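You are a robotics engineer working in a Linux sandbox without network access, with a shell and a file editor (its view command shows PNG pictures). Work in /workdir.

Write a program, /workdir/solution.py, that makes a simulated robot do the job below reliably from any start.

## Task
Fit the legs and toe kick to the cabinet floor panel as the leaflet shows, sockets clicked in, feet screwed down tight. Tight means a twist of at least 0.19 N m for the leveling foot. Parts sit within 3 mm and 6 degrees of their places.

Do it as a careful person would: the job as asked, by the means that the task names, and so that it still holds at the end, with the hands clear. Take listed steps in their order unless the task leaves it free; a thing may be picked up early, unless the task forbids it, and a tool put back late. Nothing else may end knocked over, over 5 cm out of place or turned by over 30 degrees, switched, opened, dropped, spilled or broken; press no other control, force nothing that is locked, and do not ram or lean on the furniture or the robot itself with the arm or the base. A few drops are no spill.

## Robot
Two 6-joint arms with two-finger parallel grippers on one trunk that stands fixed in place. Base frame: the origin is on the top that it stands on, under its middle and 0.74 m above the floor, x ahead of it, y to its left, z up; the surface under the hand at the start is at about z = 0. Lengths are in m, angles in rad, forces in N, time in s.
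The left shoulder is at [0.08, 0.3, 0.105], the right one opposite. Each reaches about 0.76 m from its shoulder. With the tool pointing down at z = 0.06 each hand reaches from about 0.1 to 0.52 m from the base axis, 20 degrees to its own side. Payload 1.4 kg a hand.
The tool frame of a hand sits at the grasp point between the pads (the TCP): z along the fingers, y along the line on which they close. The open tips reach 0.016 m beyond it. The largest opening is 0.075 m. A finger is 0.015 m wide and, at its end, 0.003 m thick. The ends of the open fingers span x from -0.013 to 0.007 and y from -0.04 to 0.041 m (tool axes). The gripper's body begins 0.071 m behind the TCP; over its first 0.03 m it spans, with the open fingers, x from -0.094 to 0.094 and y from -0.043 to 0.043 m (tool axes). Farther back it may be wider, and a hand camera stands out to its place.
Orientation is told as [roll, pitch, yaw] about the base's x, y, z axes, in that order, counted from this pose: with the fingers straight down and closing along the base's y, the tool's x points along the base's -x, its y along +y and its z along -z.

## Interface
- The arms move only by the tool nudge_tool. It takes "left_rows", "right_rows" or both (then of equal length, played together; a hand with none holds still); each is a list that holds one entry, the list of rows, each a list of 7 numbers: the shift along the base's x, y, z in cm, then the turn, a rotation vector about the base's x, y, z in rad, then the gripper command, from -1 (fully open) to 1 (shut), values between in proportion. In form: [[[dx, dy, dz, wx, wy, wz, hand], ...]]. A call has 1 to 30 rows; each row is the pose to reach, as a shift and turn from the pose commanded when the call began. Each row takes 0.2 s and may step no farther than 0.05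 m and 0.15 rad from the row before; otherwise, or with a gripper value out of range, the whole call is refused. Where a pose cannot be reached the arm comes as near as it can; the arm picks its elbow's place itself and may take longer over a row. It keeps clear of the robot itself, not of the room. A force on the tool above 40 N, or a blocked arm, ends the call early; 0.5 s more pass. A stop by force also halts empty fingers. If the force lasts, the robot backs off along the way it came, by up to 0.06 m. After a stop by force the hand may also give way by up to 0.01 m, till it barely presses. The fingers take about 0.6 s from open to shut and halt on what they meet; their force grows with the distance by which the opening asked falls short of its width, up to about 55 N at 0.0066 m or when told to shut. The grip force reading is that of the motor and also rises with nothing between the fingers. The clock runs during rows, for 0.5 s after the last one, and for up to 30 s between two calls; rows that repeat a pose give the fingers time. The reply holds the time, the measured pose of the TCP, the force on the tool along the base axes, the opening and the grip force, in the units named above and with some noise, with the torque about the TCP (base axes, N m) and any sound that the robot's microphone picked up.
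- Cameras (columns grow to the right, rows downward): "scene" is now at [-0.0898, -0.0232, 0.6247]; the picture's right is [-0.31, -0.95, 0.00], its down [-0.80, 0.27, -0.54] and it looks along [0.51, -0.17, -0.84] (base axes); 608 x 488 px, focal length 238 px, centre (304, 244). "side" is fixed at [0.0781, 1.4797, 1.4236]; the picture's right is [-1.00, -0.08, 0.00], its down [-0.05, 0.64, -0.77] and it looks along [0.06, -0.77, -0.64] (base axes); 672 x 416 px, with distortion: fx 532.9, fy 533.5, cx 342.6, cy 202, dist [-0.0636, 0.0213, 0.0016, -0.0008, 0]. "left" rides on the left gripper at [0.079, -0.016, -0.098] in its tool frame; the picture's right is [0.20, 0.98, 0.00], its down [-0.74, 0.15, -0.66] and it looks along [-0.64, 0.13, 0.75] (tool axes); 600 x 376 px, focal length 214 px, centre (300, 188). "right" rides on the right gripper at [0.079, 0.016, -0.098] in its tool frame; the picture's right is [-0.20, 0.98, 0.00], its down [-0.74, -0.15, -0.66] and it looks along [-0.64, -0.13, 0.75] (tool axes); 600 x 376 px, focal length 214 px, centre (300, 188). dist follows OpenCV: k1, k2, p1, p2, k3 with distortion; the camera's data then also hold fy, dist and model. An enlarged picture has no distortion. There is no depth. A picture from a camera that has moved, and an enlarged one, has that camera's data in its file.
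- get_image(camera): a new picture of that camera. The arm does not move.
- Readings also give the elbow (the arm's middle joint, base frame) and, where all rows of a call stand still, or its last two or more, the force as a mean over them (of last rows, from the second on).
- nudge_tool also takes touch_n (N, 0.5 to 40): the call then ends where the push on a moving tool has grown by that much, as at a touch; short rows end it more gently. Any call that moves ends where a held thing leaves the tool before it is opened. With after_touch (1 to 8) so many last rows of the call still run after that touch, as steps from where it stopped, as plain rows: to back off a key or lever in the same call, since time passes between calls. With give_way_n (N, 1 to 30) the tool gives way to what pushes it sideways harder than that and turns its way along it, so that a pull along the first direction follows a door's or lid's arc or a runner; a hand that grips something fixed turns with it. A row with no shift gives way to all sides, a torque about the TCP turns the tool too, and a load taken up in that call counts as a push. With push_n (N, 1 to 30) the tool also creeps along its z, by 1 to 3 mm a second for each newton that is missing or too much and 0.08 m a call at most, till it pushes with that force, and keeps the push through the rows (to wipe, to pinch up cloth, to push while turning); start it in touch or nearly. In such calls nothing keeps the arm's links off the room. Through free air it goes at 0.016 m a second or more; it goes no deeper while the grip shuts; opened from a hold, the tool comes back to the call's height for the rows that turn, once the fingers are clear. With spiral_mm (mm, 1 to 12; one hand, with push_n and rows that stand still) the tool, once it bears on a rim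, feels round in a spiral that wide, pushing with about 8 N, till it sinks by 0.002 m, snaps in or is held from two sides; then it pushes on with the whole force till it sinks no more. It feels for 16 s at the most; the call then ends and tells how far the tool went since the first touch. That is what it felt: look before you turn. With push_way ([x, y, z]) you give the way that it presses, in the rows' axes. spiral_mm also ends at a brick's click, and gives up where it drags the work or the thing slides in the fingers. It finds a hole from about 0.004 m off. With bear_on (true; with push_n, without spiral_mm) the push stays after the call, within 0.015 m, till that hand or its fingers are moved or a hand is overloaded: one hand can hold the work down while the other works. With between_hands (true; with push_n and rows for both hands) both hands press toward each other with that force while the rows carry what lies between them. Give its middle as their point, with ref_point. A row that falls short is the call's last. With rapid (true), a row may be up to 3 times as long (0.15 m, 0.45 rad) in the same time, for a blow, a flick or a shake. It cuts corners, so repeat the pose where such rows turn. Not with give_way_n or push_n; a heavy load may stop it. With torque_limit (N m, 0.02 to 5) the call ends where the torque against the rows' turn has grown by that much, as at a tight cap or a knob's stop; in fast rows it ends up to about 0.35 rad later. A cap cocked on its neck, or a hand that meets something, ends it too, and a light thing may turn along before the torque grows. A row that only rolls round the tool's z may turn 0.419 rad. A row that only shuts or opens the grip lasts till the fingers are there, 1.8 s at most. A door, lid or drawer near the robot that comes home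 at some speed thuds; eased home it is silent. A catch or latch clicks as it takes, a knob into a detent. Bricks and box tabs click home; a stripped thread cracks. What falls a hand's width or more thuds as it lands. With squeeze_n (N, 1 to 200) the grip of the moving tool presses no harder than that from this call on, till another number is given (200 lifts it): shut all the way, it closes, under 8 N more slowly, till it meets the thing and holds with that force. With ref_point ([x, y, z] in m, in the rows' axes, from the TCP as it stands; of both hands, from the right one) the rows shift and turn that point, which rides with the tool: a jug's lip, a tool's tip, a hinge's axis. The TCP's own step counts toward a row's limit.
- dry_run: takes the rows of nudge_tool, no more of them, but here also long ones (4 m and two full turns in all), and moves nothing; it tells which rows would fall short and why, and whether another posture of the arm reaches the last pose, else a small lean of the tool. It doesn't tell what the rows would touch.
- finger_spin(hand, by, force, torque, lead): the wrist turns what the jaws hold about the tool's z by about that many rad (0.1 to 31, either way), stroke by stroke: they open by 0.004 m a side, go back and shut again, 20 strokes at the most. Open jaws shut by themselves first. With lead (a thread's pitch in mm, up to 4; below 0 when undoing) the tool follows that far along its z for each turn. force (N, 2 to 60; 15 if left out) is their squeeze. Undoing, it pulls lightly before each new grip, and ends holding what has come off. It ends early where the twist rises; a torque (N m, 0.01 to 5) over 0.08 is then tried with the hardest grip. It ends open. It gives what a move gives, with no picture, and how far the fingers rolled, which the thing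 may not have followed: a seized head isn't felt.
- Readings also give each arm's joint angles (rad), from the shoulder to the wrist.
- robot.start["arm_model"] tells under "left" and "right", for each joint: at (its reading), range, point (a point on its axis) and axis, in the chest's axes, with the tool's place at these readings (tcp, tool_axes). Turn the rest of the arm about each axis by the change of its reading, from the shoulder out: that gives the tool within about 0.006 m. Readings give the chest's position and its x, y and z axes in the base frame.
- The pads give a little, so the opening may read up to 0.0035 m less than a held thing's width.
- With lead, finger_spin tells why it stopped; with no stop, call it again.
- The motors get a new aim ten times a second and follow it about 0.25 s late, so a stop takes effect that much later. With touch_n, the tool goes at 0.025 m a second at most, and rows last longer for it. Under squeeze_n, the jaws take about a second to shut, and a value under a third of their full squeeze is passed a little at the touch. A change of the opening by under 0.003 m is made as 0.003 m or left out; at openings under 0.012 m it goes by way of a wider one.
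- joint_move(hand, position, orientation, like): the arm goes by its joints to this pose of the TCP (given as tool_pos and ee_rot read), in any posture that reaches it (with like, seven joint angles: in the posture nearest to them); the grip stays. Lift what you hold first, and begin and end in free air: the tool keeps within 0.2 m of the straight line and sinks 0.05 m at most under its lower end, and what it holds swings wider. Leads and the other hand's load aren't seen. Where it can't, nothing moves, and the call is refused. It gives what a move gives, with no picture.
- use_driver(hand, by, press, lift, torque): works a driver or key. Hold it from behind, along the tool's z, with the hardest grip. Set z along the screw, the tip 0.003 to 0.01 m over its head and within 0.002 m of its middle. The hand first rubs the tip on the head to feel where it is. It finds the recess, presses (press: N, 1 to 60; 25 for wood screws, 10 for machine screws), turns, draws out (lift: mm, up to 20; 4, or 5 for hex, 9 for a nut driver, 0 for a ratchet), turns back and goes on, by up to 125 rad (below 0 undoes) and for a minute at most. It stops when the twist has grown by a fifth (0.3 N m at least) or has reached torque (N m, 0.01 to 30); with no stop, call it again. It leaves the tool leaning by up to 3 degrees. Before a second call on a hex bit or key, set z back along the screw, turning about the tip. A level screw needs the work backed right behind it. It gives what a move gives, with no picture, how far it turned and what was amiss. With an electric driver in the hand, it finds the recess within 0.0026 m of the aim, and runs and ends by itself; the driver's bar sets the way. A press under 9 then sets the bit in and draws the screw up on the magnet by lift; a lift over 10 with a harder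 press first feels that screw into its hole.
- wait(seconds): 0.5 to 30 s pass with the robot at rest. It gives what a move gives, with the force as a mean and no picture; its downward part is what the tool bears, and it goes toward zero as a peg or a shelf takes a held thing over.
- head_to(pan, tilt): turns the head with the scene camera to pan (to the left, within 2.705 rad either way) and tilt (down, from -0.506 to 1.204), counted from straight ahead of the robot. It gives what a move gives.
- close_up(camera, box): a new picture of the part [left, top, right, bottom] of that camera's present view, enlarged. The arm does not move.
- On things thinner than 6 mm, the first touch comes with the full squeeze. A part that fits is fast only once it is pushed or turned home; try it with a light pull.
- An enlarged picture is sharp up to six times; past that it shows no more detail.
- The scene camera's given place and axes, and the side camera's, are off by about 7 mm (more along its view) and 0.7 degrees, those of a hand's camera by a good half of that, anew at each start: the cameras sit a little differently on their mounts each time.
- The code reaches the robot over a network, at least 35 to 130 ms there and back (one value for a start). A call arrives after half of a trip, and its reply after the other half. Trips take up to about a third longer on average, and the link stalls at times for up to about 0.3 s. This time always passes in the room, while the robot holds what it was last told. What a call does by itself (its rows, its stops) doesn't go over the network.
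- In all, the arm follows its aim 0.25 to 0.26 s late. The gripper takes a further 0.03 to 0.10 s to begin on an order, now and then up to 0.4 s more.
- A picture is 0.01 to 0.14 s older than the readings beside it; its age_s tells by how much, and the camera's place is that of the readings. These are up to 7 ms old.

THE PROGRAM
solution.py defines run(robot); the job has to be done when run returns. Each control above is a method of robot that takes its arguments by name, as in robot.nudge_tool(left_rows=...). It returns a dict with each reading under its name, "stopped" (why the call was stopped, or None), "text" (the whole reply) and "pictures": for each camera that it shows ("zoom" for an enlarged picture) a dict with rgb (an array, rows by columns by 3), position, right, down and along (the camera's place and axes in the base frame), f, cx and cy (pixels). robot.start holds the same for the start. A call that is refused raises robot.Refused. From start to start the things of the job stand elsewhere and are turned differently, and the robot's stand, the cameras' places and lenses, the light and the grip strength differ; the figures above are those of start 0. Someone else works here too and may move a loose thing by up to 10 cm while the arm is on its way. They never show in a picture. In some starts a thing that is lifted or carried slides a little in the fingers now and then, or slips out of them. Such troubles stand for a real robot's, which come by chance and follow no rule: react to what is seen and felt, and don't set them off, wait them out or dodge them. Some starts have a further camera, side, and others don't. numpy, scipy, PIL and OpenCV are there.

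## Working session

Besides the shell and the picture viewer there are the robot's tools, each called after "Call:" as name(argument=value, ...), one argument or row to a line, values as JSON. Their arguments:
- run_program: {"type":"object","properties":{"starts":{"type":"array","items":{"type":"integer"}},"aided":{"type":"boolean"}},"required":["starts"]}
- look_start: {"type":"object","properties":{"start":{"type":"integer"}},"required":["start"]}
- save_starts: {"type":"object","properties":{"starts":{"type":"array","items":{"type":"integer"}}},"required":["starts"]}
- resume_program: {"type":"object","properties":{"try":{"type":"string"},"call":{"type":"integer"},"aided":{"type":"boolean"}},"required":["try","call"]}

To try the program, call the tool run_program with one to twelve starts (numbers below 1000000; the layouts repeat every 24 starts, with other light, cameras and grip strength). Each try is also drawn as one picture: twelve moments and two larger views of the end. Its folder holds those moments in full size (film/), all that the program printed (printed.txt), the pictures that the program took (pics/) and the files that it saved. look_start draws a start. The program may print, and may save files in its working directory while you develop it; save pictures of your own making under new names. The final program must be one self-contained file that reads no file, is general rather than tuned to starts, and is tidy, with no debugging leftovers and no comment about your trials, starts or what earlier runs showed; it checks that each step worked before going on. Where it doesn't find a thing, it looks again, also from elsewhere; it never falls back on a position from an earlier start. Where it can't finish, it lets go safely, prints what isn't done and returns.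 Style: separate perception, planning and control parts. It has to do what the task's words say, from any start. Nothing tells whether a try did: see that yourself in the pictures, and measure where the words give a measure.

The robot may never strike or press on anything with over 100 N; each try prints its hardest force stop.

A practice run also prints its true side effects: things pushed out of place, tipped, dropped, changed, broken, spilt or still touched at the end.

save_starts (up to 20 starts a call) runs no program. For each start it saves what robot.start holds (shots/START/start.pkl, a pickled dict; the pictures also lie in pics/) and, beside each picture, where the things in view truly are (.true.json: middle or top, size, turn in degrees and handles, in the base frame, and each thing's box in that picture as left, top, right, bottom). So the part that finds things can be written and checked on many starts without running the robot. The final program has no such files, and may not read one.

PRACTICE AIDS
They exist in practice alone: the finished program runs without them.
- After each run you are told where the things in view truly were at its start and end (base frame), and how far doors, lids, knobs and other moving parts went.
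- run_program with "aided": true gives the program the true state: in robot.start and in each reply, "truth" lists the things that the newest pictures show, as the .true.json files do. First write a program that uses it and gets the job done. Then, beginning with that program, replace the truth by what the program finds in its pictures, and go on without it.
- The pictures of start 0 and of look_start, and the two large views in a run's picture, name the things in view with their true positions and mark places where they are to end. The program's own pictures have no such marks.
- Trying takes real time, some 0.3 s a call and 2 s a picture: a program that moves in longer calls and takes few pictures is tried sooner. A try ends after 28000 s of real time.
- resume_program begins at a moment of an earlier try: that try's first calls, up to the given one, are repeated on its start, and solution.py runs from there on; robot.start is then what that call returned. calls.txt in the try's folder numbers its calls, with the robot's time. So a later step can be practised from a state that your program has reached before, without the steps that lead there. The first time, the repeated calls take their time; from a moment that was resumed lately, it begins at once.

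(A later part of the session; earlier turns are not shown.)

```bash
cd /workdir && cat src/70_control.py src/75_joints.py
```

```text
# ======================================================================================
# Control: one arm
# ======================================================================================

USUAL_TRAIL = np.r_[3 * MM * Z, 0, 0, 0]
TRAIL_STEP = np.repeat([8 * MM, 1.5 * DEG], 3)


class Arm:
    """Moves one arm.  Its joints are springs with friction: they trail their aims, and push as far as these lead."""

    STIFFNESS = np.array([80, 80, 80, 10, 10, 10])
    SHAKE = np.outer([1, 0, -0.8, 0, 0.6, 0, -0.4, 0], [0.010, 0, 0, 0, 0.018, 0.016])

    def __init__(self, robot, scene, hand):
        self.robot, self.scene, self.hand, self.model = robot, scene, hand, scene.arms[hand]
        self.chain, self.aim = self.model.chain, self.model.angles
        self.grip, self.load, self.heard, self.adrift = -1.0, None, "", False
        self.trail, self.twist = USUAL_TRAIL, 0.0

    def take(self, reply):
        rotation = Rotation.from_euler("xyz", reply[self.hand + "_ee_rot"]).as_matrix() @ TOOL_DOWN
        self.model.read(self.chain.backward(pose(rotation, reply[self.hand + "_tool_pos"])))
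        self.model.opening, self.twist = reply[self.hand + "_width"], reply[self.hand + "_ft_torque"][2]
        self.heard += " ".join(line for line in reply["text"].splitlines() if line.startswith("heard"))
        self.reply = reply  #DEV

    def rows(self, aims):
        steps = difference(self.chain.forward(aims), self.chain.forward(self.aim)) * np.repeat([100, 1], 3)
        return {self.hand + "_rows": [np.c_[steps, np.full(len(steps), self.grip)].tolist()]}

    def can_reach(self, tool, rise):
        """Asks the robot, where the hand gets near its body, whether it will come down to this pose and push there."""
        postures = self.model.postures(raised(tool, np.array([0, -0.02, rise])))
        space = Space(self.scene, self.hand, MAX_OPENING, alone=True)
        for posture in postures[space.own_gap(*arm_spheres(self.model, postures, space.on_tool)) < 0.025]:
            if "no clear posture" in self.robot.dry_run(**self.rows(np.linspace(self.aim, posture, 9)[1:]))["text"]:
                self.scene.refusals[self.hand].append(postures[0])
                note("REFUSED", self.hand, tool[:3, 3], postures[0])  #DEV
                return False
        return True

    def send(self, aims, grip=None):
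        """Plays a row for each aim, and more where the step to it is too long."""
        aims, self.grip = self.spaced(aims, 0.045, at_least=1), self.grip if grip is None else grip
        for batch in np.array_split(aims, 1 + (len(aims) - 1) // 30):
            reply = self.robot.nudge_tool(**self.rows(batch))
            self.take(reply)
            note_move(self, None)  #DEV
            short = re.search(r"out of reach.*?\(row (\d+): (.*?);", reply["text"])
            if reply["stopped"]:
                self.aim, self.adrift = self.model.angles, False
                raise Stopped(reply["stopped"])
            if short:
                self.aim, self.adrift = np.vstack([self.aim, batch])[int(short[1]) - 1:][:2].mean(axis=0), True
                self.scene.refusals[self.hand].append(self.model.angles)
                raise Stopped(short[2])
            self.aim = batch[-1]

    def anchor(self):
        """Rows count from the pose last commanded.  After one fell short that is unknown, so this commands one outright."""
        angles, tool = self.model.angles, self.chain.forward(self.model.angles)
        orientation = Rotation.from_matrix(tool[:3, :3] @ TOOL_DOWN).as_euler("xyz")
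        with contextlib.suppress(self.robot.Refused):
            self.take(self.robot.joint_move(hand=self.hand, position=tool[:3, 3].tolist(),
                                            orientation=orientation.tolist(), like=np.insert(angles, 2, 0.0).tolist()))
            self.aim, self.adrift = angles, False
            note_move(self, "ANCHOR")  #DEV

    def spaced(self, aims, pace, at_least=0):
        """Aims along straight moves of the joints through these, with the tool going at most so far in a row."""
        fine = np.vstack([self.aim] + [np.linspace(a, b, 9)[1:] for a, b in zip([self.aim, *aims], aims)])
        tools = self.chain.forward(fine)
        steps = difference(tools[1:], tools[:-1])
        rows = np.maximum(length(steps[:, :3]) / pace, length(steps[:, 3:]) / 0.135).reshape(-1, 8) + 1e-9
        if at_least:
            rows *= np.ceil(rows.sum(axis=1, keepdims=True)) / rows.sum(axis=1, keepdims=True)
        rows = np.r_[0, np.cumsum(rows)]
        marks = np.linspace(0, rows[-1], 1 + max(1, int(np.ceil(rows[-1] - 1e-6))))[1:]
        return np.transpose([np.interp(marks, rows, joint) for joint in fine.T])

    def postures(self, tools):
        postures = self.model.postures(tools)
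        if not np.isfinite(postures).all() or self.chain.slack(postures).min() < -0.1:
            raise Setback("out of reach")
        return postures

    def travel(self, goal, extra=(), opening=None):
        """Goes round the obstacles to a posture."""
        width = max(self.model.opening, opening or 0)
        for via in Space(self.scene, self.hand, width, self.load, extra=extra).path(goal, self.scene.random):
            self.send(self.spaced([via], 0.035), None if opening is None else grip_command(opening))
        if self.adrift:
            self.anchor()

    def move(self, tool, pace=0.015):
        """Moves the tool straight to a pose."""
        start = self.model.frame
        step = difference(tool, start)
        shares = np.linspace(0, 1, 2 + int(length(step[:3]) / 0.015 + length(step[3:]) / 0.2))[1:]
        self.send(self.spaced(self.postures(nudged(start, np.outer(shares, step))), pace))

    def rise(self, height):
        self.move(raised(self.model.frame, height))

    def get_clear(self):
        """Rises, as far as the arm can, till the hand and its load are off everything."""
        heights = np.arange(0, 0.081, 0.008)
        postures = self.model.postures(raised(self.model.frame, heights))
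        gaps = Space(self.scene, self.hand, self.model.opening, self.load, alone=True).clearances(postures).min(axis=1)
        reachable = np.minimum.accumulate(self.chain.slack(postures)) > 0
        best = np.argmax(np.minimum(gaps, 0.012) * reachable + reachable + (gaps < 0.012) * 0.01 * heights)
        if best:
            self.rise(heights[best] + 2 * MM)

    def descend(self, tool, height=0.02, free=True):
        """Comes straight down on a pose from so high above it, and returns by how much it missed.

        A fading shake at the top frees the joints that hardly turn on the way down.  If the way is free, how far
        the tool trails is learnt for the next time.
        """
        aimed = nudged(tool, -self.trail)
        way = self.postures(raised(aimed, np.linspace(height, 0, 2 + int(height / 0.008))))
        below = (aimed[2, 3] + height - self.model.frame[2, 3]) > 0.008
        lift = [self.postures(raised(self.model.frame, 0.008))] if below else []
        self.send(np.vstack([*lift, way[0], way[0] + self.SHAKE, way[1:]]))
        miss = difference(self.model.frame, tool)
        learnt = free * np.clip(np.repeat([0.7, 0.5], 3) * miss, -TRAIL_STEP, TRAIL_STEP)
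        self.trail = np.clip(self.trail + learnt, -2 * TRAIL_STEP, 2 * TRAIL_STEP)
        return miss

    def lower(self, tool):
        """Carries a downward stroke on to a pose."""
        heights = np.linspace(self.model.frame[2, 3] - tool[2, 3], 0, 5)[1:]
        self.send(self.postures(raised(nudged(tool, -self.trail), heights)))

    def pushing(self, tools, force, sideways=np.zeros(3)):
        """Aims at which the tool, held at these poses, pushes down with this force and so much sideways."""
        postures = self.postures(tools)
        tool, axes, joints = self.chain.frames(postures)
        levers = np.cross(axes, apply(tool, [self.load.pose.value[:3, 3] if self.load else PAD]) - joints)
        push = sideways - np.multiply.outer(force, Z)
        return postures + (levers @ push[..., None])[..., 0] / self.STIFFNESS

    def holds(self, kind):
        return -5 * MM < self.model.opening - kind.width < 2.5 * MM

    def set_grip(self, command):
        self.send(np.array([self.aim] * 2), command)

    def look(self, zoom_on=None):
        """A picture from this hand's camera; enlarged, if points in the room are given to zoom on."""
        if zoom_on is None:
            return View(self.scene, self.hand, self.robot.get_image(camera=self.hand)["pictures"][self.hand])
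        whole = self.robot.start["pictures"][self.hand]
        size = np.array(whole["rgb"].shape[1::-1])
        points = apply(inverse(self.model.frame @ self.model.mount.value), zoom_on)
        pixels = points[:, :2] / points[:, 2:] * whole["f"] + (whole["cx"], whole["cy"])
        half = size / 2 * np.clip(((np.ptp(pixels, axis=0) + 20) / size).max(), 0.3, 1.0)
        middle = np.clip((pixels.min(axis=0) + pixels.max(axis=0)) / 2, half, size - half)
        box = np.r_[middle - half, middle + half].astype(int).tolist()
        return View(self.scene, self.hand, self.robot.close_up(camera=self.hand, box=box)["pictures"]["zoom"])


def grip_command(opening):
    return float(np.clip(1 - 2 * opening / MAX_OPENING, -1, 1))


# ======================================================================================
# Control: making the joints
# ======================================================================================

JOLT = variances(0.3 * MM, 0.3 * MM, 0, 0, 0, 0.1 * DEG)


class Joint:
    """Puts the part that an arm holds over a seat into it."""

    BEATS = np.arange(24)
    SWELL = np.r_[np.linspace(0.2, 1, 20), 0.8, 0.4, 0, 0]
    STIR = 2.6 * SWELL[:, None] * np.c_[np.cos(1.05 * BEATS), np.sin(1.05 * BEATS), 0 * BEATS]
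    WAG = 2.5 * DEG * SWELL * np.sin(0.65 * BEATS)

    def __init__(self, arm, seat, turn, look):
        self.arm, self.part, self.seat, self.turn, self.look = arm, arm.load, seat, turn, look

    @property
    def home(self):
        return self.arm.scene.panel.frame @ self.seat.on_panel @ self.turn

    @property
    def height(self):
        return self.part.frame[2, 3] - self.home[2, 3]

    @property
    def offset(self):
        return (self.part.frame[:3, 3] - self.home[:3, 3]) * (1, 1, 0)

    @property
    def sunk(self):
        note("   at", 1e3 * difference(self.part.frame, raised(self.home, self.seat.depth)))  #DEV
        return self.seat.depth - self.height

    def tool(self, height, offset=np.zeros(3), turn=0.0):
        """The tool's poses with the part so high over its place, and shifted and turned."""
        steps = np.broadcast_arrays(offset + np.multiply.outer(height, Z), np.multiply.outer(turn, Z))
        return nudged(self.home, np.concatenate(steps, axis=-1)) @ inverse(self.part.pose.value)

    def rehearse(self):
        """Makes the downward stroke just short of the rim till the arm hits its mark, and looks from there."""
        for _ in range(3):
            miss = self.arm.descend(self.tool(self.seat.depth + 6 * MM))
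            if length(miss[:2]) < 1.1 * MM and abs(miss[2]) < 1.5 * MM:
                break
        self.look()

    def stir(self, offset, force):
        self.arm.send(self.arm.pushing(self.tool(self.height - 1 * MM, offset, self.WAG), force, self.STIR))
        self.arm.scene.panel.loosen(4 * JOLT)

    def enter(self, aside):
        """Sets the part on the opening and, unless it sinks in at once, stirs it about there under a light push."""
        arm = self.arm
        arm.descend(self.tool(self.seat.depth - self.seat.lead_in, aside), self.seat.lead_in + 0.02, free=False)
        arm.scene.panel.loosen(JOLT)
        if self.sunk < 4.8 * MM:
            arm.send(arm.pushing(self.tool(self.height - np.array([0, 1, 2, 2]) * MM, self.offset), np.array([3, 5, 5, 5])))
        if self.sunk < 3.8 * MM:
            self.stir(aside, 5.0)
        return self.sunk > 2.4 * MM

    def line_up(self):
        """The clips leave the board free along its length: it is eased up and down till it is right there too."""
        for _ in range(4):
            if abs(self.offset @ self.home[:3, 1]) > 0.8 * MM and self.height < 6 * MM:
                self.arm.descend(self.tool(3 * MM), 0.010)
                self.arm.lower(self.tool(0.0))
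                note("   lined up", 1e3 * self.offset)  #DEV

    def press(self, force):
        arm = self.arm
        arm.heard = ""
        with contextlib.suppress(Stopped):
            arm.lower(self.tool(0.0))
            arm.send(arm.pushing(self.tool(np.zeros(8)), force * np.array([2, 4, 6, 7, 8, 8, 8, 8]) / 8))
            arm.send(arm.pushing(self.tool(np.zeros(3)), force * np.array([3, 2, 1]) / 4))
        arm.send(arm.postures(self.tool(np.zeros(2), self.offset)))
        note("   pushed", force, 1e3 * difference(self.part.frame, self.home), arm.heard)  #DEV

    def push_home(self):
        """Pushes the part ever harder, as long as it is in its opening.  Returns whether it went home."""
        for force in self.seat.forces:
            self.press(force)
            if "snap" in self.arm.heard if self.seat.clicks else self.height < 3.5 * MM:
                return True
            self.look()
            if length(self.offset * self.seat.guided) > 3 * MM or self.sunk < 2 * MM:
                break
            if self.height < 1.3 * MM and lean(self.part.frame) < 3 * DEG:
                return True
            self.stir(np.zeros(3), 6.0)
        return False

    def make(self):
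        for attempt in range(5):
            self.rehearse()
            if self.enter(attempt * 0.35 * MM * (spin(2.4 * attempt) @ np.r_[X, 0])[:3]) and self.push_home():
                return self.line_up() if self.part.kind is BOARD else None
            self.arm.rise(self.sunk + 0.012)
            if self.arm.adrift:
                self.arm.anchor()
            self.look()
        raise Setback(f"the {self.part.kind.name} doesn't go in")


class Thread:
    """Screws a foot down its stud stroke by stroke, in short steps near the end, till the wrist feels it tight."""

    TIGHT = 0.28
    GAP = 0.072

    def __init__(self, arm, foot, strokes):
        self.arm, self.foot, self.grip, self.sweep = arm, foot, strokes.grip, strokes.sweep
        self.running, self.strained = [0.12], 0.0

    @property
    def height(self):
        return self.foot.pose.value[2, 3] - (FLANGE_TOP + POST_SHOULDER)

    def tools(self, angles):
        """The tool's poses so far into a stroke."""
        upright = pose(self.arm.scene.panel.frame[:3, :3], self.foot.frame[:3, 3])
        return upright @ spin(-angles) @ self.grip

    def turn(self, start, end):
        """Turns the gripped foot on, and returns by how much the twist exceeds that of a running thread."""
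        angles = np.linspace(start, end, 1 + int(np.ceil((end - start) / 0.13)))[1:]
        self.arm.send(self.arm.pushing(raised(self.tools(angles), -angles * THREAD_PITCH / (2 * np.pi)), 2.0))
        excess = self.arm.twist - np.median(self.running)
        if excess < 0.1:
            self.running.append(self.arm.twist)
        self.strained = self.strained + end - start if excess > 0.7 * self.TIGHT else 0.0
        note("   turned", round(end, 2), "h %.1f" % (1e3 * self.height), self.arm.twist, round(excess, 2), self.arm.heard)  #DEV
        return excess

    def stroke(self):
        """Returns the angle that the foot was turned by, and whether it is tight."""
        far = self.height - self.sweep * THREAD_PITCH / (2 * np.pi) > 1.5 * MM
        angle, step = 0.0, self.sweep if far else 0.2
        while angle < self.sweep - 1e-6:
            start, angle = angle, min(self.sweep, angle + step)
            excess = self.turn(start, angle)
            if excess > self.TIGHT or self.strained > 0.5:
                return angle, True
            step = float(np.clip(self.TIGHT + 0.03 - excess, 0.06, 0.2))
        return angle, False

    def tighten(self):
        arm = self.arm
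        for _ in range(int(45 / self.sweep)):
            arm.set_grip(1.0)
            if not arm.holds(FOOT):
                raise Setback("the fingers missed the foot")
            angle, tight = self.stroke()
            arm.send(arm.postures(self.tools(np.array([angle] * 2))), grip_command(self.GAP))
            self.foot.pose.value = raised(self.foot.pose.value, -angle * THREAD_PITCH / (2 * np.pi))
            self.foot.loosen(variances(0.2 * MM, 0.2 * MM, 0.7 * MM, 0, 0, 0))
            arm.scene.panel.loosen(JOLT)
            arm.send(arm.spaced(arm.postures(self.tools(np.linspace(angle, 0, 9))), 0.035))
            arm.look().track_all()
            note("   foot", tight, 1e3 * self.height)  #DEV
            if tight and self.height < 3 * MM:
                return
            if tight:
                raise Setback("the foot jams before it is down")
        raise Setback("the foot doesn't get tight")
```

```bash
cd /workdir && cat src/80_job.py
```

```text
# ======================================================================================
# The job
# ======================================================================================

class Seat:
    """Where a part belongs: on the panel at this offset, or at this offset from the part in another seat.

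    It slides in by the depth, of which the lead-in is tried without feeling, and is pushed home with these forces.
    """

    def __init__(self, kind, offset, depth, under=None, lead_in=7 * MM, forces=(12, 20), clicks=False):
        self.kind, self.offset, self.depth, self.under, self.lead_in = kind, offset, depth, under, lead_in
        self.forces, self.clicks, self.part, self.done = forces, clicks, None, False
        self.guided = X if kind is BOARD else X + Y

    @property
    def on_panel(self):
        return self.offset if self.under is None else self.under.part.pose.value @ self.offset

    def holds(self, off):
        """Whether a part that is off its place by this step counts as fitted.  The board's weight tips it outward."""
        if self.kind is BOARD:
            return np.all(abs(off) < np.r_[np.array([4, 1.6, 6]) * MM, np.array([2, 6, 1.5]) * DEG])
        turned_away = self.kind is CLIP and abs(off[5]) > 3.5 * DEG
        return self.clicks or length(off[:3]) < 2.5 * MM and length(off[3:5]) < 4 * DEG and not turned_away


def leaflet_seats():
    """The seats in the leaflet's order."""
    thread_top = POST_SHOULDER + THREAD_LENGTH
    sockets = [Seat(SOCKET, shift(*hole, PANEL_TOP - SOCKET_SPIGOT), SOCKET_SPIGOT, lead_in=2.5 * MM,
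                    forces=(28, 33, 37), clicks=True) for hole in HOLES]
    clips = [Seat(CLIP, shift(*hole, FLANGE_TOP), BARREL, lead_in=2.5 * MM) for hole in HOLES[:2]]
    posts = [Seat(POST, shift(z=SOCKET_FLANGE_TOP), BARREL, socket) for socket in sockets]
    board = Seat(BOARD, shift(HOLES[0][0] + CLIP_SLOT, 0, FLANGE_TOP + CLIP_FLOOR), CLIP_HEIGHT - CLIP_FLOOR, forces=(8, 12))
    feet = [Seat(FOOT, shift(z=thread_top), POST_HEIGHT - thread_top, post, forces=(7, 12)) for post in posts]
    return sockets + clips + posts + [board] + feet


class Job:
    def __init__(self, robot):
        self.robot, self.scene, self.seats = robot, Scene(robot.start), leaflet_seats()
        self.arms = {hand: Arm(robot, self.scene, hand) for hand in HANDS}
        self.carry, self.unsearched = None, np.ones(len(CELLS))
        for hand in HANDS:
            view = View(self.scene, hand, robot.start["pictures"][hand])
            view.calibrate_mount()
        self.picture = view.picture

    # ---- finding things

    def observe(self, arm, subject=None):
        """Takes a wide picture, refits what is known and looks for the rest.  Returns what was seen."""
        scene, view = self.scene, arm.look()
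        seen = view.track_all(subject)
        for thing in seen:
            if thing is scene.panel and 2 <= thing.misses < 5:
                thing.loosen(9 * thing.leeway())
            elif thing.misses >= 2 and not thing.fitted and not thing.held:
                note("FORGET", thing.kind.name, thing.frame[:3, 3])  #DEV
                thing.forget()
        if scene.missing():
            self.unsearched[view.find_missing()] *= 0.2
        return seen

    def go_to_viewpoint(self, options):
        """Takes a hand to the best of these viewpoints that it can get to, and returns its arm."""
        for _, hand, posture in sorted(options, key=lambda option: -option[0])[:6]:
            arm = self.arms[hand]
            self.scene.viewpoints[hand] = self.scene.viewpoints[hand][-5:] + [posture]
            with contextlib.suppress(Setback):
                self.make_way(arm)
                arm.travel(posture, extra=[(UNSEEN, pose())], opening=None if arm.load else MAX_OPENING)
                return arm
            arm.get_clear()
        raise Setback("no hand gets to a viewpoint")

    def look_over(self, wanted):
        """Observes with the hand that can see the most of the cells that it is wanted for."""
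        options = [viewpoints_on_cells(self.scene, hand, self.picture, cells) for hand, cells in wanted.items()]
        return self.observe(self.go_to_viewpoint(itertools.chain(*options)))

    def look_at_ends(self, board):
        """Only its ends tell where the board is along its length.  Returns whether it was seen."""
        along, seen = np.r_[board.pose.value[:3, 1], 0, 0, 0], []
        board.loosen(np.outer(along, along) * (4 * MM) ** 2)
        for turn in (0, np.pi):
            options = [viewpoints_on_end(self.scene, hand, self.picture, board.frame @ spin(turn)) for hand in HANDS]
            if any(options):
                arm = self.go_to_viewpoint(itertools.chain(*options))
                self.observe(arm, board)
            if any(options) and board.known:
                view = arm.look(zoom_on=apply(board.frame @ spin(turn), BOARD_END.corners))
                seen.append(view.track_all(board)[board])
        return any(seen)

    def survey(self, enough, tries):
        """Looks over the table from ever new viewpoints till enough() is known."""
        reach = {hand: length(CELLS[:, :2] - self.scene.arms[hand].chain.base) for hand in HANDS}
        shared = np.all([distance < 0.55 for distance in reach.values()], axis=0)
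        ahead = np.clip(0.3 + CELLS[:, 0] / 0.15, 0.1, 1) * np.clip((0.75 - abs(CELLS[:, 1])) / 0.3, 0, 1)
        self.unsearched[:] = 1.0
        for _ in range(tries):
            if enough():
                return
            wanted = ahead * (1.0 + shared) * self.unsearched * self.scene.likely_cells()
            self.look_over({hand: wanted * (reach[hand] < 0.55) for hand in HANDS})
            note_scene(self.scene)  #DEV

    def calibrate(self):
        """Finds the panel and has each hand look at it from several sides, which tells the errors of both arms."""
        panel, untaught = self.scene.panel, self.scene.estimate.save()
        self.survey(lambda: panel.known, 12)
        seen = []
        for hand in 3 * HANDS:
            if panel.known:
                on_panel = PANEL.shape.distance(apply(inverse(panel.frame), CELLS)) < 0.02
                seen.append(self.look_over({hand: 1.0 * on_panel}).get(panel))
        note("calibrated", seen)  #DEV
        self.scene.calibrated = seen.count(True) >= 4 and seen.count(False) <= 1
        if not self.scene.calibrated:
            panel.forget()
            self.scene.estimate.restore(untaught)
            raise Setback("the panel can't be found")

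    def inspect(self, arm, thing, closely=True):
        """Looks at a part that the hand is about to take."""
        seen = self.observe(arm, thing).get(thing, False)
        if thing.known and (closely or seen is False):
            view = arm.look(zoom_on=apply(thing.frame, thing.kind.shape.corners))
            seen = view.track(thing) or seen
            if seen and thing.kind in (SOCKET, CLIP):
                view.find_spin(thing)
        if seen is False and not thing.fitted:
            thing.forget()
            raise Setback(f"the {thing.kind.name} is not where it was")
        if thing.kind is CLIP and not thing.spin_known:
            raise Setback(f"the picture doesn't tell how the {thing.kind.name} is turned")

    def look_at_load(self, arm):
        """Refits the held part, which may have slid in the fingers, and what lies below it."""
        thing = arm.load
        thing.loosen(0.12 ** 2 * thing.leeway())
        wide = self.observe(arm, thing)
        corners = apply(thing.frame, thing.shape.corners)
        view = arm.look(zoom_on=np.vstack([corners, corners - 0.03 * Z]))
        if (view.track_all(thing)[thing] or wide[thing]) is False and not view.track(thing, leeway=2.5):
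            raise Setback(f"the {thing.kind.name} doesn't sit in the fingers as it did")
        if not thing.spin_known:
            view.find_spin(thing)
        if not thing.spin_known:
            raise Setback(f"the picture doesn't tell how the {thing.kind.name} is turned")
        if wide.get(self.scene.panel) is False:
            raise Setback("the panel is not where it was")

    # ---- carrying

    def park(self, arm):
        side = np.sign(arm.chain.base[1])
        posture = arm.model.postures(tool_over(arm.model, side * 50 * DEG, 0.2, 0.2, 20 * DEG))
        if length(arm.model.angles - posture) > 0.1:
            arm.travel(posture, extra=[(UNSEEN, pose())])

    def make_way(self, arm):
        self.park(next(other for other in self.arms.values() if other is not arm))

    def vetted(self, kind, planner, *arguments):
        """Plans anew till the robot agrees that it can get to the plan's poses."""
        for _ in range(25):
            plan = planner(self.scene, *arguments)
            if plan is None:
                break
            if all(self.arms[plan.hand].can_reach(tool, kind.rise) for tool in plan.tools):
                return plan
        raise Unreachable(f"no hand can do this with the {kind.name}")

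    def pick(self, carry):
        arm, thing, kind = self.arms[carry.hand], carry.thing, carry.thing.kind
        if kind is BOARD and thing.in_stand and not self.look_at_ends(thing):
            thing.forget()
            raise Setback(f"the {kind.name} is not where it was")
        self.make_way(arm)
        arm.travel(arm.postures(raised(thing.frame @ carry.grip, kind.rise)), opening=jaw_opening(kind))
        self.inspect(arm, thing)
        carry = self.vetted(kind, plan_carry, carry.hand, thing, carry.goal, carry.final)
        hover = raised(thing.frame @ carry.grip, kind.rise)
        if length(difference(hover, arm.model.frame) * np.repeat([1, 0.05], 3)) > 0.012:
            arm.travel(arm.postures(hover))
        arm.descend(raised(thing.frame @ carry.grip, 0.5 * kind.rise), 0.5 * kind.rise)
        self.inspect(arm, thing, closely=False)
        for _ in range(3):
            miss = arm.descend(thing.frame @ carry.grip, 0.5 * kind.rise)
            note("pick miss", 1e3 * miss, 1e3 * arm.trail)  #DEV
            if length(miss[:2]) < 1.5 * MM and abs(miss[2]) < 2 * MM or miss[2] > 0.01:
                break
        if length(miss[:3]) > 5 * MM:
            raise Setback(f"the fingers don't get round the {kind.name}")
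        arm.set_grip(1.0)
        note("gripped", arm.model.opening, kind.width)  #DEV
        if not arm.holds(kind):
            thing.loosen(thing.leeway())
            raise Setback(f"the fingers missed the {kind.name}")
        if thing.in_stand:
            self.scene.empty_stands.append((STANDS[kind], thing.frame))
        thing.put(arm.model, centred(inverse(arm.model.frame) @ thing.frame, kind), np.zeros((6, 6)))
        thing.loosen(0.35 ** 2 * thing.leeway() + variances([0.4 * MM] * 3, [0.8 * DEG] * 3))
        arm.load, self.carry = thing, carry
        arm.rise(kind.rise + 3 * MM)

    def bring_over(self, arm, goal):
        """Brings the held part over the pose that goal() gives.  Returns the turn with which it is to go there."""
        thing = arm.load
        self.make_way(arm)
        if not thing.spin_known:
            self.look_at_load(arm)
        carry = self.vetted(thing.kind, plan_carry, arm.hand, thing, goal())
        turn = inverse(goal()) @ carry.goal
        arm.travel(arm.postures(raised(carry.goal, thing.kind.rise) @ carry.grip))
        self.look_at_load(arm)
        return turn

    def let_go(self, arm, parent, frame, spread):
        thing = arm.load
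        arm.load = self.carry = None
        thing.put(parent, frame, spread)
        arm.set_grip(grip_command(jaw_opening(thing.kind)))
        arm.rise(thing.kind.rise + 3 * MM)

    def set_down(self, arm, stop):
        thing = arm.load
        turn = self.bring_over(arm, lambda: stop)
        arm.descend(raised(stop @ turn, 8 * MM) @ inverse(thing.pose.value))
        arm.descend(raised(stop @ turn, -3 * MM) @ inverse(thing.pose.value), free=False)
        self.let_go(arm, None, shift(*thing.frame[:2, 3], stop[2, 3]) @ spin(heading(thing.frame)), lying(1.5 * MM, 2 * DEG))

    # ---- assembling

    def fetch(self, seat):
        """Gets a part for the seat into a hand that can bring it there."""
        scene = self.scene
        while not (self.carry and self.carry.final):
            if self.carry:
                self.set_down(self.arms[self.carry.hand], self.carry.goal)
            self.survey(lambda: scene.panel.known and scene.loose(seat.kind), 14)
            if not (scene.panel.known and scene.loose(seat.kind)):
                raise Setback(f"the {seat.kind.name if scene.panel.known else 'panel'} can't be found")
            goal = scene.panel.frame @ seat.on_panel
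            in_the_way = [thing for thing in scene.loose(seat.kind) if length(thing.frame[:2, 3] - goal[:2, 3]) < 0.045]
            try:
                carry = self.vetted(seat.kind, plan_fitting, in_the_way or scene.loose(seat.kind), goal)
            except Unreachable:
                for thing in scene.loose(seat.kind):
                    thing.forget()
                raise
            note("CARRY", carry.hand, seat.kind.name, carry.thing.frame[:3, 3], carry.goal[:3, 3], carry.final, carry.cost, rotvec(carry.grip[:3, :3] @ TOOL_DOWN) / DEG)  #DEV
            self.pick(carry)

    def fit(self, seat):
        panel = self.scene.panel
        self.fetch(seat)
        arm, thing = self.arms[self.carry.hand], self.carry.thing
        self.survey(lambda: panel.known, 14)
        turn = self.bring_over(arm, lambda: panel.frame @ seat.on_panel)
        Joint(arm, seat, turn, lambda: self.look_at_load(arm)).make()
        place, thing.fitted, seat.part = seat.on_panel @ turn, True, thing
        if thing.kind is BOARD:
            tipped = nudged(place, np.r_[-1 * MM * Z, 3 * DEG * Y])
            self.let_go(arm, panel, tipped, variances(0.7 * MM, 0, 0.7 * MM, 0.2 * DEG, 1.5 * DEG, 0.2 * DEG))
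        else:
            self.let_go(arm, panel, place, variances([0.5 * MM] * 3, [0.5 * DEG] * 2, 2 * DEG))
        self.check(arm, seat)

    def check(self, arm, seat):
        """Looks whether a part that was let go sits in its place."""
        thing = seat.part
        if thing.kind is BOARD:
            self.look_at_ends(thing)
        else:
            self.inspect(arm, thing, closely=thing.kind is CLIP)
        places = seat.on_panel @ spin(np.arange(0, 2 * np.pi - 1e-6, thing.kind.period))
        off = min(difference(thing.pose.value, places), key=lambda step: abs(step[5]))
        note("FITTED", thing.kind.name, 1e3 * off)  #DEV
        if not seat.holds(off):
            thing.fitted, seat.part = False, None
            raise Setback(f"the {thing.kind.name} doesn't sit in its place")

    def screw_down(self, seat):
        foot = seat.part
        foot.pose.value = shift(*foot.pose.value[:3, 3])
        strokes = self.vetted(FOOT, plan_strokes, foot)
        arm = self.arms[strokes.hand]
        thread = Thread(arm, foot, strokes)
        self.make_way(arm)
        arm.travel(arm.postures(raised(thread.tools(0.0), 0.02)), opening=thread.GAP)
        self.inspect(arm, foot, closely=False)
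        arm.move(thread.tools(0.0))
        thread.tighten()
        arm.rise(0.022)

    def recover(self, put_down):
        """After a setback: gets each hand clear, and finds out whether it still holds its part."""
        for arm in self.arms.values():
            if arm.load and not arm.holds(arm.load.kind):
                note("LOST", arm.load.kind.name, arm.model.opening)  #DEV
                arm.load.forget()
                arm.load = self.carry = None
            if not arm.load and arm.grip > 0.9:
                arm.set_grip(grip_command(arm.model.opening + 0.02))
            arm.trail = USUAL_TRAIL
            arm.get_clear()
            if arm.load and put_down and arm.load.kind is not BOARD:
                self.carry = self.vetted(arm.load.kind, plan_putting_down, arm.hand, arm.load)

    def persist(self, step, attempts=10):
        """Tries a step till it works, ever more ready to try it another way.  Returns whether it did."""
        stuck = False
        for attempt in range(attempts):
            try:
                if attempt:
                    self.recover(put_down=stuck or attempt % 3 == 0)
                self.scene.whim = 0.5 * attempt
                checkpoint(self)  #DEV
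                step()
                return True
            except (Setback, self.robot.Refused, ArithmeticError, LookupError, TypeError, ValueError, cv2.error) as setback:
                note("SETBACK", setback, "" if isinstance(setback, Setback) else __import__("traceback").format_exc())  #DEV
                print(f"Setback: {str(setback)[:90]}")
                stuck = isinstance(setback, Unreachable) and not stuck
        return False

    def complete(self, seat):
        if seat.part is None:
            self.fit(seat)
        if seat.kind is FOOT:
            self.screw_down(seat)
        seat.done = True

    def assemble(self):
        if not self.persist(self.calibrate, 4):
            return
        self.persist(lambda: self.survey(lambda: not self.scene.missing(), 14), 3)
        for seat in self.seats:
            if not self.persist(lambda: self.complete(seat)):
                return

    def withdraw(self):
        """Puts down what a hand still holds, and takes both hands away."""
        self.recover(put_down=True)
        if self.carry and not self.carry.final:
            self.set_down(self.arms[self.carry.hand], self.carry.goal)
        for arm in self.arms.values():
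            self.park(arm)


def centred(frame, kind):
    """The pose in the tool's frame that a part takes when the closing pads square and centre it."""
    if kind is BOARD:
        normal = frame[:3, 0] * np.sign(frame[1, 0])
        turn = np.cross(normal, Y)
    else:
        turn = np.cross(frame[:3, 2], frame[:3, 2] * (1, 0, 1))
    held_at = apply(frame, kind.grip_height * Z)[0] * (1, 0, 1)
    return pose(rot(turn) @ frame[:3, :3], held_at) @ shift(z=-kind.grip_height)


def run(robot):
    robot = Logged(robot)  #DEV
    job = Job(robot)
    job.assemble()
    job.persist(job.withdraw, 4)
    undone = [seat.kind.name for seat in job.seats if not seat.done]
    print("Not fitted: " + ", ".join(undone) if undone else "All parts are fitted and the feet are tight.")
```

```bash
cd /workdir && cat src/50_filter.py src/55_scene.py
```

```text
# ======================================================================================
# Perception: one Kalman filter for the poses of all things and the errors of both arms
# ======================================================================================

STATE_SIZE = 2 * 29 + 6 * sum(kind.count for kind in KINDS)


def lever(arm):
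    """How a step of a frame shows at a point that lies this far from its origin."""
    return np.block([[np.eye(3), np.cross(arm, np.eye(3))], [np.zeros((3, 3)), np.eye(3)]])


def turned(rotation):
    return np.kron(np.eye(2), rotation)


class Belief:
    """A pose, and how it changes with the filter's state."""

    def __init__(self, frame, slope=None):
        self.frame, self.slope = frame, np.zeros((6, STATE_SIZE)) if slope is None else slope

    def __matmul__(self, other):
        frame = self.frame @ other.frame
        slope = lever(frame[:3, 3] - self.frame[:3, 3]) @ self.slope + turned(self.frame[:3, :3]) @ other.slope
        return Belief(frame, slope)

    def inverse(self):
        back = inverse(self.frame)
        return Belief(back, -turned(back[:3, :3]) @ lever(-self.frame[:3, 3]) @ self.slope)


class Unknown:
    """A pose or a vector in the filter's state."""

    def __init__(self, span):
        self.span, self.value = span, None

    def belief(self):
        return Belief(self.value, np.eye(6, STATE_SIZE, self.span.start))

    def move(self, step):
        if self.value is not None:
            self.value = nudged(self.value, step) if self.value.ndim == 2 else self.value + step


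class Filter:
    def __init__(self):
        self.spread, self.unknowns = np.zeros((STATE_SIZE, STATE_SIZE)), []

    def unknown(self, value=None, spread=np.zeros((6, 6))):
        first = self.unknowns[-1].span.stop if self.unknowns else 0
        self.unknowns.append(Unknown(slice(first, first + len(spread))))
        self.reset(self.unknowns[-1], value, spread)
        return self.unknowns[-1]

    def reset(self, unknown, value, spread):
        unknown.value = value
        self.loosen(unknown, spread, keep=0.0)

    def loosen(self, unknown, spread, keep=1.0):
        self.spread[unknown.span] *= keep
        self.spread[:, unknown.span] *= keep
        self.spread[unknown.span, unknown.span] += spread

    def save(self):
        return [unknown.value for unknown in self.unknowns], self.spread.copy()

    def restore(self, saved):
        self.spread = saved[1].copy()
        for unknown, value in zip(self.unknowns, saved[0]):
            unknown.value = value

    def spread_of(self, belief):
        return belief.slope @ self.spread @ belief.slope.T

    def correct(self, predict, match, floor):
        """Takes in a match of the pose that predict() gives; no picture tells it better than the floor."""
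        soften = np.linalg.inv(np.eye(6) + match.information @ floor)
        information, pull, moved = soften @ match.information, soften @ match.pull, np.zeros(STATE_SIZE)
        for _ in range(2):
            belief = predict()
            cross = self.spread @ belief.slope.T
            gain = cross @ np.linalg.inv(np.eye(6) + information @ belief.slope @ cross)
            step = gain @ (pull - information @ (difference(belief.frame, match.frame) - belief.slope @ moved))
            for unknown in self.unknowns:
                unknown.move((step - moved)[unknown.span])
            moved = step
        self.spread -= gain @ information @ cross.T
        self.spread = (self.spread + self.spread.T) / 2


def camera_pose(data):
    return pose(nearest_rotation(np.transpose([data["right"], data["down"], data["along"]])), data["position"])


class ArmModel:
    """Where an arm's tool and camera truly are, given the joint angles that it reads."""

    JITTER = variances([0.5 * MM] * 3, [0.12 * DEG] * 3)
    known = True

    def __init__(self, hand, start, estimate):
        self.hand, self.estimate = hand, estimate
        self.chain = Chain(start["arm_model"][hand], start["chest position"])
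        self.angles, self.opening = self.chain.start, start[hand + "_width"]
        self.stand = shift(*self.chain.base)
        self.read_mount = inverse(self.chain.forward(self.angles)) @ camera_pose(start["pictures"][hand])
        axes = turned(self.read_mount[:3, :3])
        self.base = estimate.unknown(self.stand, variances([7 * MM] * 3, [1.0 * DEG] * 3))
        self.bends = estimate.unknown(np.zeros(11), variances([0.8 * DEG] * 3, [2.5 * DEG] * 3,
                                                              np.array([0.06, 0.08, 0.35, 0.35, 0.35]) * DEG))
        self.jitter = estimate.unknown(pose(), self.JITTER)
        self.mount = estimate.unknown(self.read_mount, axes @ variances(3 * MM, 3 * MM, 5.5 * MM, [0.3 * DEG] * 3) @ axes.T)

    def read(self, angles):
        """Takes a new reading.  The error that the model leaves out fades and renews as the arm moves."""
        keep = np.exp(-length(angles - self.angles) / 0.5)
        self.angles, self.jitter.value = angles, nudged(pose(), keep * difference(self.jitter.value, pose()))
        self.estimate.loosen(self.jitter, (1 - keep ** 2) * self.JITTER, keep)

    def bend(self, angles):
        return self.bends.value[:6] + np.r_[0, self.bends.value[6:]] * self.chain.weight_torques(angles)

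    def frames(self, angles):
        """The true tool poses and joint places for postures as they are read."""
        tools, _, joints = self.chain.frames(angles + self.bend(angles))
        placed = self.base.value @ inverse(self.stand)
        return placed @ tools @ self.jitter.value, apply(placed, joints)

    def postures(self, tools):
        """The joint angles that are read when the tool is truly at these poses."""
        bent = self.chain.backward(self.stand @ inverse(self.base.value) @ tools @ inverse(self.jitter.value))
        return bent - self.bend(bent - self.bends.value[:6])

    @property
    def frame(self):
        return self.frames(self.angles)[0]

    def belief(self):
        tool, axes, joints = self.chain.frames(self.angles + self.bend(self.angles))
        per_joint = np.c_[np.cross(axes, tool[:3, 3] - joints), axes].T
        arm = Belief(tool)
        arm.slope[:, self.bends.span] = np.c_[per_joint, (per_joint * self.chain.weight_torques(self.angles))[:, 1:]]
        return self.base.belief() @ Belief(inverse(self.stand)) @ arm @ self.jitter.belief()

    def camera(self):
        return self.belief() @ self.mount.belief()


class Thing:
    """One part.  Its pose is kept relative to what carries it: the room, the panel or a hand."""

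    def __init__(self, kind, estimate):
        self.kind, self.estimate, self.pose = kind, estimate, estimate.unknown()
        self.last_seen, self.sightings = None, 0
        self.forget()

    def put(self, parent, frame, spread):
        """Sets the pose in the parent's frame; the spread is given in that frame's axes."""
        self.parent, self.misses, self.in_stand = parent, 0, False
        self.estimate.reset(self.pose, frame, spread)

    def forget(self):
        if self.known and self.sightings > 2:
            self.last_seen = self.frame[:3, 3] * (1, 1, 0)
        self.put(None, None, np.zeros((6, 6)))
        self.sightings = 0
        self.fitted, self.spin_known = False, self.kind not in (SOCKET, CLIP, POST)

    def loosen(self, spread):
        self.estimate.loosen(self.pose, spread)

    def leeway(self):
        """The spread by which it may have been pushed about, or have slid in the fingers."""
        if self.held:
            pivot = lever(self.pose.value[:3, 3] - PAD)
            return pivot @ variances(4 * MM, 0.4 * MM, 4 * MM, 1.2 * DEG, 7 * DEG, 4 * DEG) @ pivot.T
        rocking = (2 * MM, 1.5 * DEG, 1.5 * DEG) if self.fitted else (0.2 * MM, 0.1 * DEG, 0.1 * DEG)
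        return variances(4 * MM, 4 * MM, rocking, (1.5 if self.shape.radius > 0.1 else 6) * DEG)

    @property
    def held(self):
        return isinstance(self.parent, ArmModel)

    @property
    def known(self):
        return self.pose.value is not None and (self.parent is None or self.parent.known)

    @property
    def shape(self):
        return self.kind.shape if self.spin_known else self.kind.probe

    @property
    def frame(self):
        return self.pose.value if self.parent is None else self.parent.frame @ self.pose.value

    def belief(self):
        return self.pose.belief() if self.parent is None else self.parent.belief() @ self.pose.belief()


# ======================================================================================
# Perception: the scene, and what one picture tells about it
# ======================================================================================

CELL = 0.04
CELLS = np.array(list(itertools.product(np.arange(-0.1, 0.66, CELL), np.arange(-0.7, 0.71, CELL), [0.0])))
FIT_FLOOR = variances([0.15 * MM] * 3, [0.12 * DEG] * 3)


def lying(sideways, turn):
    """The spread of a pose that rests on a level surface."""
    return variances(sideways, sideways, 0.3 * MM, 0.2 * DEG, 0.2 * DEG, turn)


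class Scene:
    def __init__(self, start):
        self.estimate = Filter()
        self.arms = {hand: ArmModel(hand, start, self.estimate) for hand in HANDS}
        self.things = [Thing(kind, self.estimate) for kind in KINDS for _ in range(kind.count)]
        self.panel, self.board, self.leaflet = self.things[:3]
        self.calibrated, self.empty_stands, self.hunches = False, [], []
        self.viewpoints, self.refusals = ({hand: [] for hand in HANDS} for _ in range(2))
        self.random, self.whim = np.random.default_rng(0), 0.0

    def all(self, kind):
        return [thing for thing in self.things if thing.kind is kind]

    def known(self):
        return [thing for thing in self.things if thing.known]

    def missing(self):
        return [thing for thing in self.things if thing.pose.value is None]

    def loose(self, kind):
        return [thing for thing in self.all(kind) if thing.known and not thing.fitted]

    def likely_cells(self):
        """What is missing most likely lies where it was last seen, where there was a hunch, or near its fellows."""
        kinds = {thing.kind for thing in self.missing()}
        leads = [(thing.last_seen, 0.11, 10) for thing in self.missing() if thing.last_seen is not None]
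        leads += [(place, 0.04, 10) for kind, place, _ in self.hunches if kind in kinds and self.is_vacant(place)]
        leads += [(thing.frame[:3, 3], 0.18, 4) for kind in kinds for thing in self.loose(kind)]
        bumps = [weight * np.exp(-(length(CELLS - place) / width) ** 2) for place, width, weight in leads]
        return 1 + np.max(bumps + [np.zeros(len(CELLS))], axis=0)

    def floor(self, point, kind):
        """The height at which a part of this kind rests there."""
        if self.panel.known and PANEL.shape.distance(apply(inverse(self.panel.frame), point))[0] < 1 * MM:
            return PANEL_TOP
        return FIXTURE_FLOOR if kind in STANDS else 0.0

    def bodies(self, but=()):
        """The shape and pose of everything on the table that is known."""
        stands = [(STANDS[thing.kind], thing.frame) for thing in self.known() if thing.in_stand] + self.empty_stands
        return [(thing.shape, thing.frame) for thing in self.known() if thing not in but] + stands

    def blockers(self, arm, camera, but=None):
        """What may stand in a hand camera's sight: shapes, their poses in the camera's frame, and margins."""
        tool, view = inverse(arm.mount.value), inverse(camera)
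        fingers = [(FINGERS[side], tool @ shift(y=side * arm.opening / 2), 1.5 * MM) for side in FINGERS]
        margins = {PANEL.shape: -0.5 * MM, STANDS[POST]: -6 * MM, STANDS[BOARD]: -4 * MM}
        bodies = [(shape, view @ frame, margins.get(shape, 1 * MM)) for shape, frame in self.bodies([but])]
        return [(PALM, tool, 2 * MM)] + fingers + bodies

    def cells_in_sight(self, arm, camera, picture):
        """For each cell of the table, how much of a part on it would show, if it is near and steeply seen."""
        near = (length(CELLS - camera[:3, 3]) < 0.5) & (length(CELLS[:, :2] - camera[:2, 3]) < 1.7 * camera[2, 3])
        points = (CELLS[near, None] + np.vstack([ring(0.025, 0.02, 4), 0.04 * Z])).reshape(-1, 3)
        share = np.zeros(len(CELLS))
        shown = EdgeFit(picture, None, self.blockers(arm, camera)).unblocked(apply(inverse(camera), points))
        share[near] = shown.reshape(-1, 5).mean(axis=1)
        return share

    def is_free(self, point, room):
        return all(shape.distance(apply(inverse(frame), point))[0] > room for shape, frame in self.bodies())

    def is_vacant(self, place):
        """Whether a small part can stand there, as far as is known."""
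        return self.is_free(place + 0.028 * Z, 0.011)


class View:
    """One picture from a hand's camera."""

    def __init__(self, scene, hand, data):
        self.scene, self.arm, self.picture = scene, scene.arms[hand], Picture.of(data)
        self.arm.read(self.arm.chain.backward(camera_pose(data) @ inverse(self.arm.read_mount)))

    @property
    def camera(self):
        return self.arm.frame @ self.arm.mount.value

    def fit(self, shape, thing=None, picture=None):
        return EdgeFit(picture or self.picture, shape, self.scene.blockers(self.arm, self.camera, thing))

    def predict(self, thing):
        return self.arm.camera().inverse() @ thing.belief()

    def prior(self, thing):
        belief = self.predict(thing)
        return belief.frame, self.scene.estimate.spread_of(belief)

    def accept(self, thing, match):
        """Takes a match into the filter; a distant or poor one counts for less."""
        thing.misses, thing.sightings = 0, thing.sightings + 1
        doubt = max(1, length(match.frame[:3, 3]) / 0.22) * (20 if thing.kind is LEAFLET else 1 if match.quality > 0.5 else 4)
        self.scene.estimate.correct(lambda: self.predict(thing), match, doubt ** 2 * FIT_FLOOR)

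    def calibrate_mount(self):
        """The fingers show in every picture, and so tell how the camera sits on the hand."""
        eye = self.arm.read_mount[:3, 3]

        def predict():
            return self.arm.mount.belief().inverse() @ Belief(shift(*eye))

        fit = EdgeFit(self.picture, finger_edges(self.arm.opening, eye))
        match = fit.best(predict().frame, self.scene.estimate.spread_of(predict()))
        note("mount", self.arm.hand, match and match.quality)  #DEV
        if match and match.quality > 0.45:
            self.scene.estimate.correct(predict, match, variances([0.5 * MM] * 3, [0.2 * DEG] * 3))

    def track(self, thing, leeway=1.0):
        """Refits a known thing, which may have moved by so many times its leeway.

        Returns whether it was seen, or None if the picture can't tell.
        """
        frame, spread = self.prior(thing)
        fit, small = self.fit(thing.shape, thing), thing.shape.radius < 0.1
        size = self.picture.focal * thing.shape.radius / length(apply(frame, thing.shape.middle)[0])
        shown = len(fit.edges(frame, most=10 ** 4))
        share = shown / max(1, len(thing.shape.edges_from(inverse(frame)[:3, 3])))
        if size < 15 or shown < 25 or share < (0.4 if small else 0.1):
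            return None
        match = fit.best(frame, spread)
        seen = bool(match and match.quality > (0.36 if small else 0.5) and match.surprise < 30)
        if leeway and (not seen or match.quality < 0.6):
            slope, extra = self.predict(thing).slope[:, thing.pose.span], leeway ** 2 * thing.leeway()
            other = fit.best(frame, spread + slope @ extra @ slope.T)
            if other and other.count > 45 and other.quality > max(0.48 if small else 0.58, seen and match.quality + 0.09):
                note("   MOVED", thing.kind.name, match and round(match.quality, 2), 1e3 * difference(self.camera @ other.frame, thing.frame))  #DEV
                thing.loosen(extra)
                match, seen = other, True
        note_fit("track", self, thing, match, seen)  #DEV
        if seen:
            self.accept(thing, match)
        elif share > (0.7 if small else 0.3) and size > 22:
            thing.misses += 1
        return seen

    def track_all(self, subject=None):
        """Refits the panel, the small parts and the subject, from near to far.  Other fitted parts stay put."""
        eye = self.camera[:3, 3]
        things = [thing for thing in self.scene.known() if thing is subject or thing.kind not in (LEAFLET, BOARD)]
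        things.sort(key=lambda thing: (thing.kind is not PANEL, length(thing.frame[:3, 3] - eye)))
        return {thing: self.track(thing, leeway=float(thing is subject or not thing.fitted)) for thing in things}

    def find_spin(self, thing):
        """Finds how a part is turned about its own axis, once its place is known."""
        frame, fit = self.predict(thing).frame, self.fit(thing.kind.shape, thing)
        turn = fit.slot_spin(frame) if thing.kind is CLIP else fit.best_spin(frame, thing.kind.period)
        note("spin", thing.kind.name, turn and round(turn / DEG), getattr(fit, "scores", ""))  #DEV
        if turn is not None and (abs(turn) > 7 * DEG or not thing.spin_known):
            thing.pose.value, thing.spin_known = thing.pose.value @ spin(turn), True
            axis = np.r_[0, 0, 0, thing.pose.value[:3, 2]]
            thing.loosen(np.outer(axis, axis) * (5 * DEG) ** 2)
            self.track(thing)

    def try_pose(self, thing, frame, spread):
        thing.put(None, frame, spread)
        match = self.fit(thing.shape, thing).best(*self.prior(thing))
        thing.put(None, None, 0 * spread)
        return match

    def adopt(self, thing, frame, spread, match):
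        thing.put(None, frame, spread)
        thing.in_stand = thing.kind in STANDS and abs(frame[2, 3] - FIXTURE_FLOOR) < 1 * MM
        self.accept(thing, match)
        note_fit("FOUND", self, thing, match, True)  #DEV

    def find_panel(self):
        panel, blue, spread = self.scene.panel, self.picture.blue_only(), lying(0.02, 6 * DEG)
        tries = []
        for frame in scan_label(blue, self.camera):
            panel.put(None, frame, spread)
            guess, prior = self.prior(panel)
            rough = self.fit(PANEL.probe, panel, blue).best(guess, prior)
            if rough and rough.quality > 0.3:
                narrowed = np.linalg.inv(np.linalg.inv(prior) + 0.05 * rough.information)
                match = self.fit(PANEL.shape, panel).best(rough.frame, narrowed)
                tries += [(match, frame)] if match else []
                note_fit("try", self, panel, match, None)  #DEV
            panel.put(None, None, 0 * spread)
        match, frame = max(tries, key=lambda item: item[0].quality, default=(None, None))
        if match and match.quality > 0.55 and match.count > 150:
            self.adopt(panel, frame, spread, match)

    def find_long(self, thing, rails, least_quality, least_count):
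        """Looks for a big thing along the picture's straight lines; one of its ends has to show as well."""
        def inside(point):
            return 0 < point[0] < 0.7 and abs(point[1]) < 0.7 and self.scene.is_free(point, 0.01)

        def plausible(frame):
            faces_robot = thing.kind is not LEAFLET or frame[:2, 0] @ frame[:2, 3] > 0.6 * length(frame[:2, 3])
            spine = thing.shape.middle * (1, 0, 0.2) + np.outer(np.linspace(-0.17, 0.17, 7), Y)
            return faces_robot and all(self.scene.is_free(point, 0.005) for point in apply(frame, spine))

        spread = variances(0.015, 0.015, 0.5 * MM, 0.3 * DEG, 0.3 * DEG, 2.5 * DEG)
        fit, tries = self.fit(thing.shape), []
        for frame in itertools.islice(filter(plausible, scan_lines(fit, self.camera, rails, inside)[:40]), 6):
            match = self.try_pose(thing, frame, spread)
            note_fit("try", self, thing, match, None, frame)  #DEV
            if match and match.count >= least_count and match.quality > least_quality:
                edges = fit.edges(match.frame)
                ends = edges[abs(edges[:, 4]) < 0.5]
                if len(ends) >= 12 and self.picture.agreement(match.frame[None], ends, 1.0).mean() > 0.55:
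                    tries.append((match, frame))
        if tries:
            match, frame = max(tries, key=lambda item: item[0].quality)
            self.adopt(thing, frame, spread, match)

    def colour_fits(self, kind, frame):
        """Clips are orange, feet are grey, and sockets and posts are black."""
        radius, height = {SOCKET: (0.018, SOCKET_HEIGHT), CLIP: (0.0225, 0.022), POST: (0.012, POST_SHOULDER),
                          FOOT: (0.015, FOOT_HEIGHT)}[kind]
        red, green, blue = colour = self.picture.colour_at(apply(frame, ring(radius, height, 16)))
        around = self.picture.colour_at(apply(frame, ring(0.05, 0, 24)))
        orange, darkness = (red - green) / (red + green + 10), colour.mean() / (around.mean() + 1)
        self.colour = np.round([orange, darkness, (red - blue) / (red + blue + 10)], 2)  #DEV
        return orange > 0.17 if kind is CLIP else orange < 0.17 and (darkness > 0.55 if kind is FOOT else darkness < 1.5)

    def convinces(self, kind, match):
        """A fair match is only a hunch, till a picture from elsewhere bears it out."""
        place, eye = (self.camera @ match.frame)[:3, 3], self.camera[:3, 3]
        repeated = any(kind is sort and length(place - there) < 8 * MM and length(eye - seen_from) > 0.05
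                       for sort, there, seen_from in self.scene.hunches)
        self.scene.hunches.append((kind, place, eye))
        return repeated or match.quality > 0.53 and match.count > 50 and length(place - eye) < 0.43

    def find_small(self, cells):
        spread, tries = lying(6 * MM, 0.5 * DEG), []
        for kind in (SOCKET, CLIP, POST, FOOT):
            blank = next((thing for thing in self.scene.missing() if thing.kind is kind), None)
            if blank is None:
                continue
            centres = [cell + self.scene.floor(cell, kind) * Z for cell in cells]
            frames = scan_patches(self.fit(kind.probe), self.camera, [pose()], centres, CELL)
            frames = [shift(*frame[:2, 3], self.scene.floor(frame[:3, 3] * (1, 1, 0), kind)) for frame in frames]
            frames = [frame for frame in frames if self.scene.is_vacant(frame[:3, 3])]
            for frame in apart(frames, 0.012)[:8]:
                match = self.try_pose(blank, frame, spread)
                if match and match.count > 44 and match.quality > 0.43 and self.colour_fits(kind, match.frame):
                    tries.append((match, frame, kind))
                note_fit("try", self, blank, match, getattr(self, "colour", None), frame)  #DEV
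        for match, frame, kind in sorted(tries, key=lambda item: -item[0].quality):
            blank = next((thing for thing in self.scene.missing() if thing.kind is kind), None)
            if blank is None or not self.scene.is_vacant(frame[:3, 3]):
                continue
            if self.convinces(kind, match):
                self.adopt(blank, frame, spread, match)
                if kind is CLIP:
                    self.find_spin(blank)

    def find_missing(self):
        """Looks for all that is not known yet, and returns which cells were searched."""
        scene = self.scene
        if not scene.panel.known:
            self.find_panel()
        in_sight = scene.cells_in_sight(self.arm, self.camera, self.picture)
        if not scene.calibrated:
            return in_sight > 0.9
        if not scene.board.known:
            rest = shift(BOARD_THICKNESS / 2, 0, FIXTURE_FLOOR)
            self.find_long(scene.board, [(rest, FIXTURE_FLOOR + BOARD_HEIGHT)], 0.68, 130)
        if scene.leaflet.known and self.track(scene.leaflet) is False:
            scene.leaflet.forget()
        if scene.panel.known and not scene.leaflet.known:
            self.find_long(scene.leaflet, [(pose(), 0.002)], 0.68, 70)
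        self.find_small(CELLS[in_sight > 0.3])
        return scene.cells_in_sight(self.arm, self.camera, self.picture) > 0.9


def apart(frames, distance):
    kept = []
    for frame in frames:
        if all(length(frame[:3, 3] - other[:3, 3]) > distance for other in kept):
            kept.append(frame)
    return kept
```

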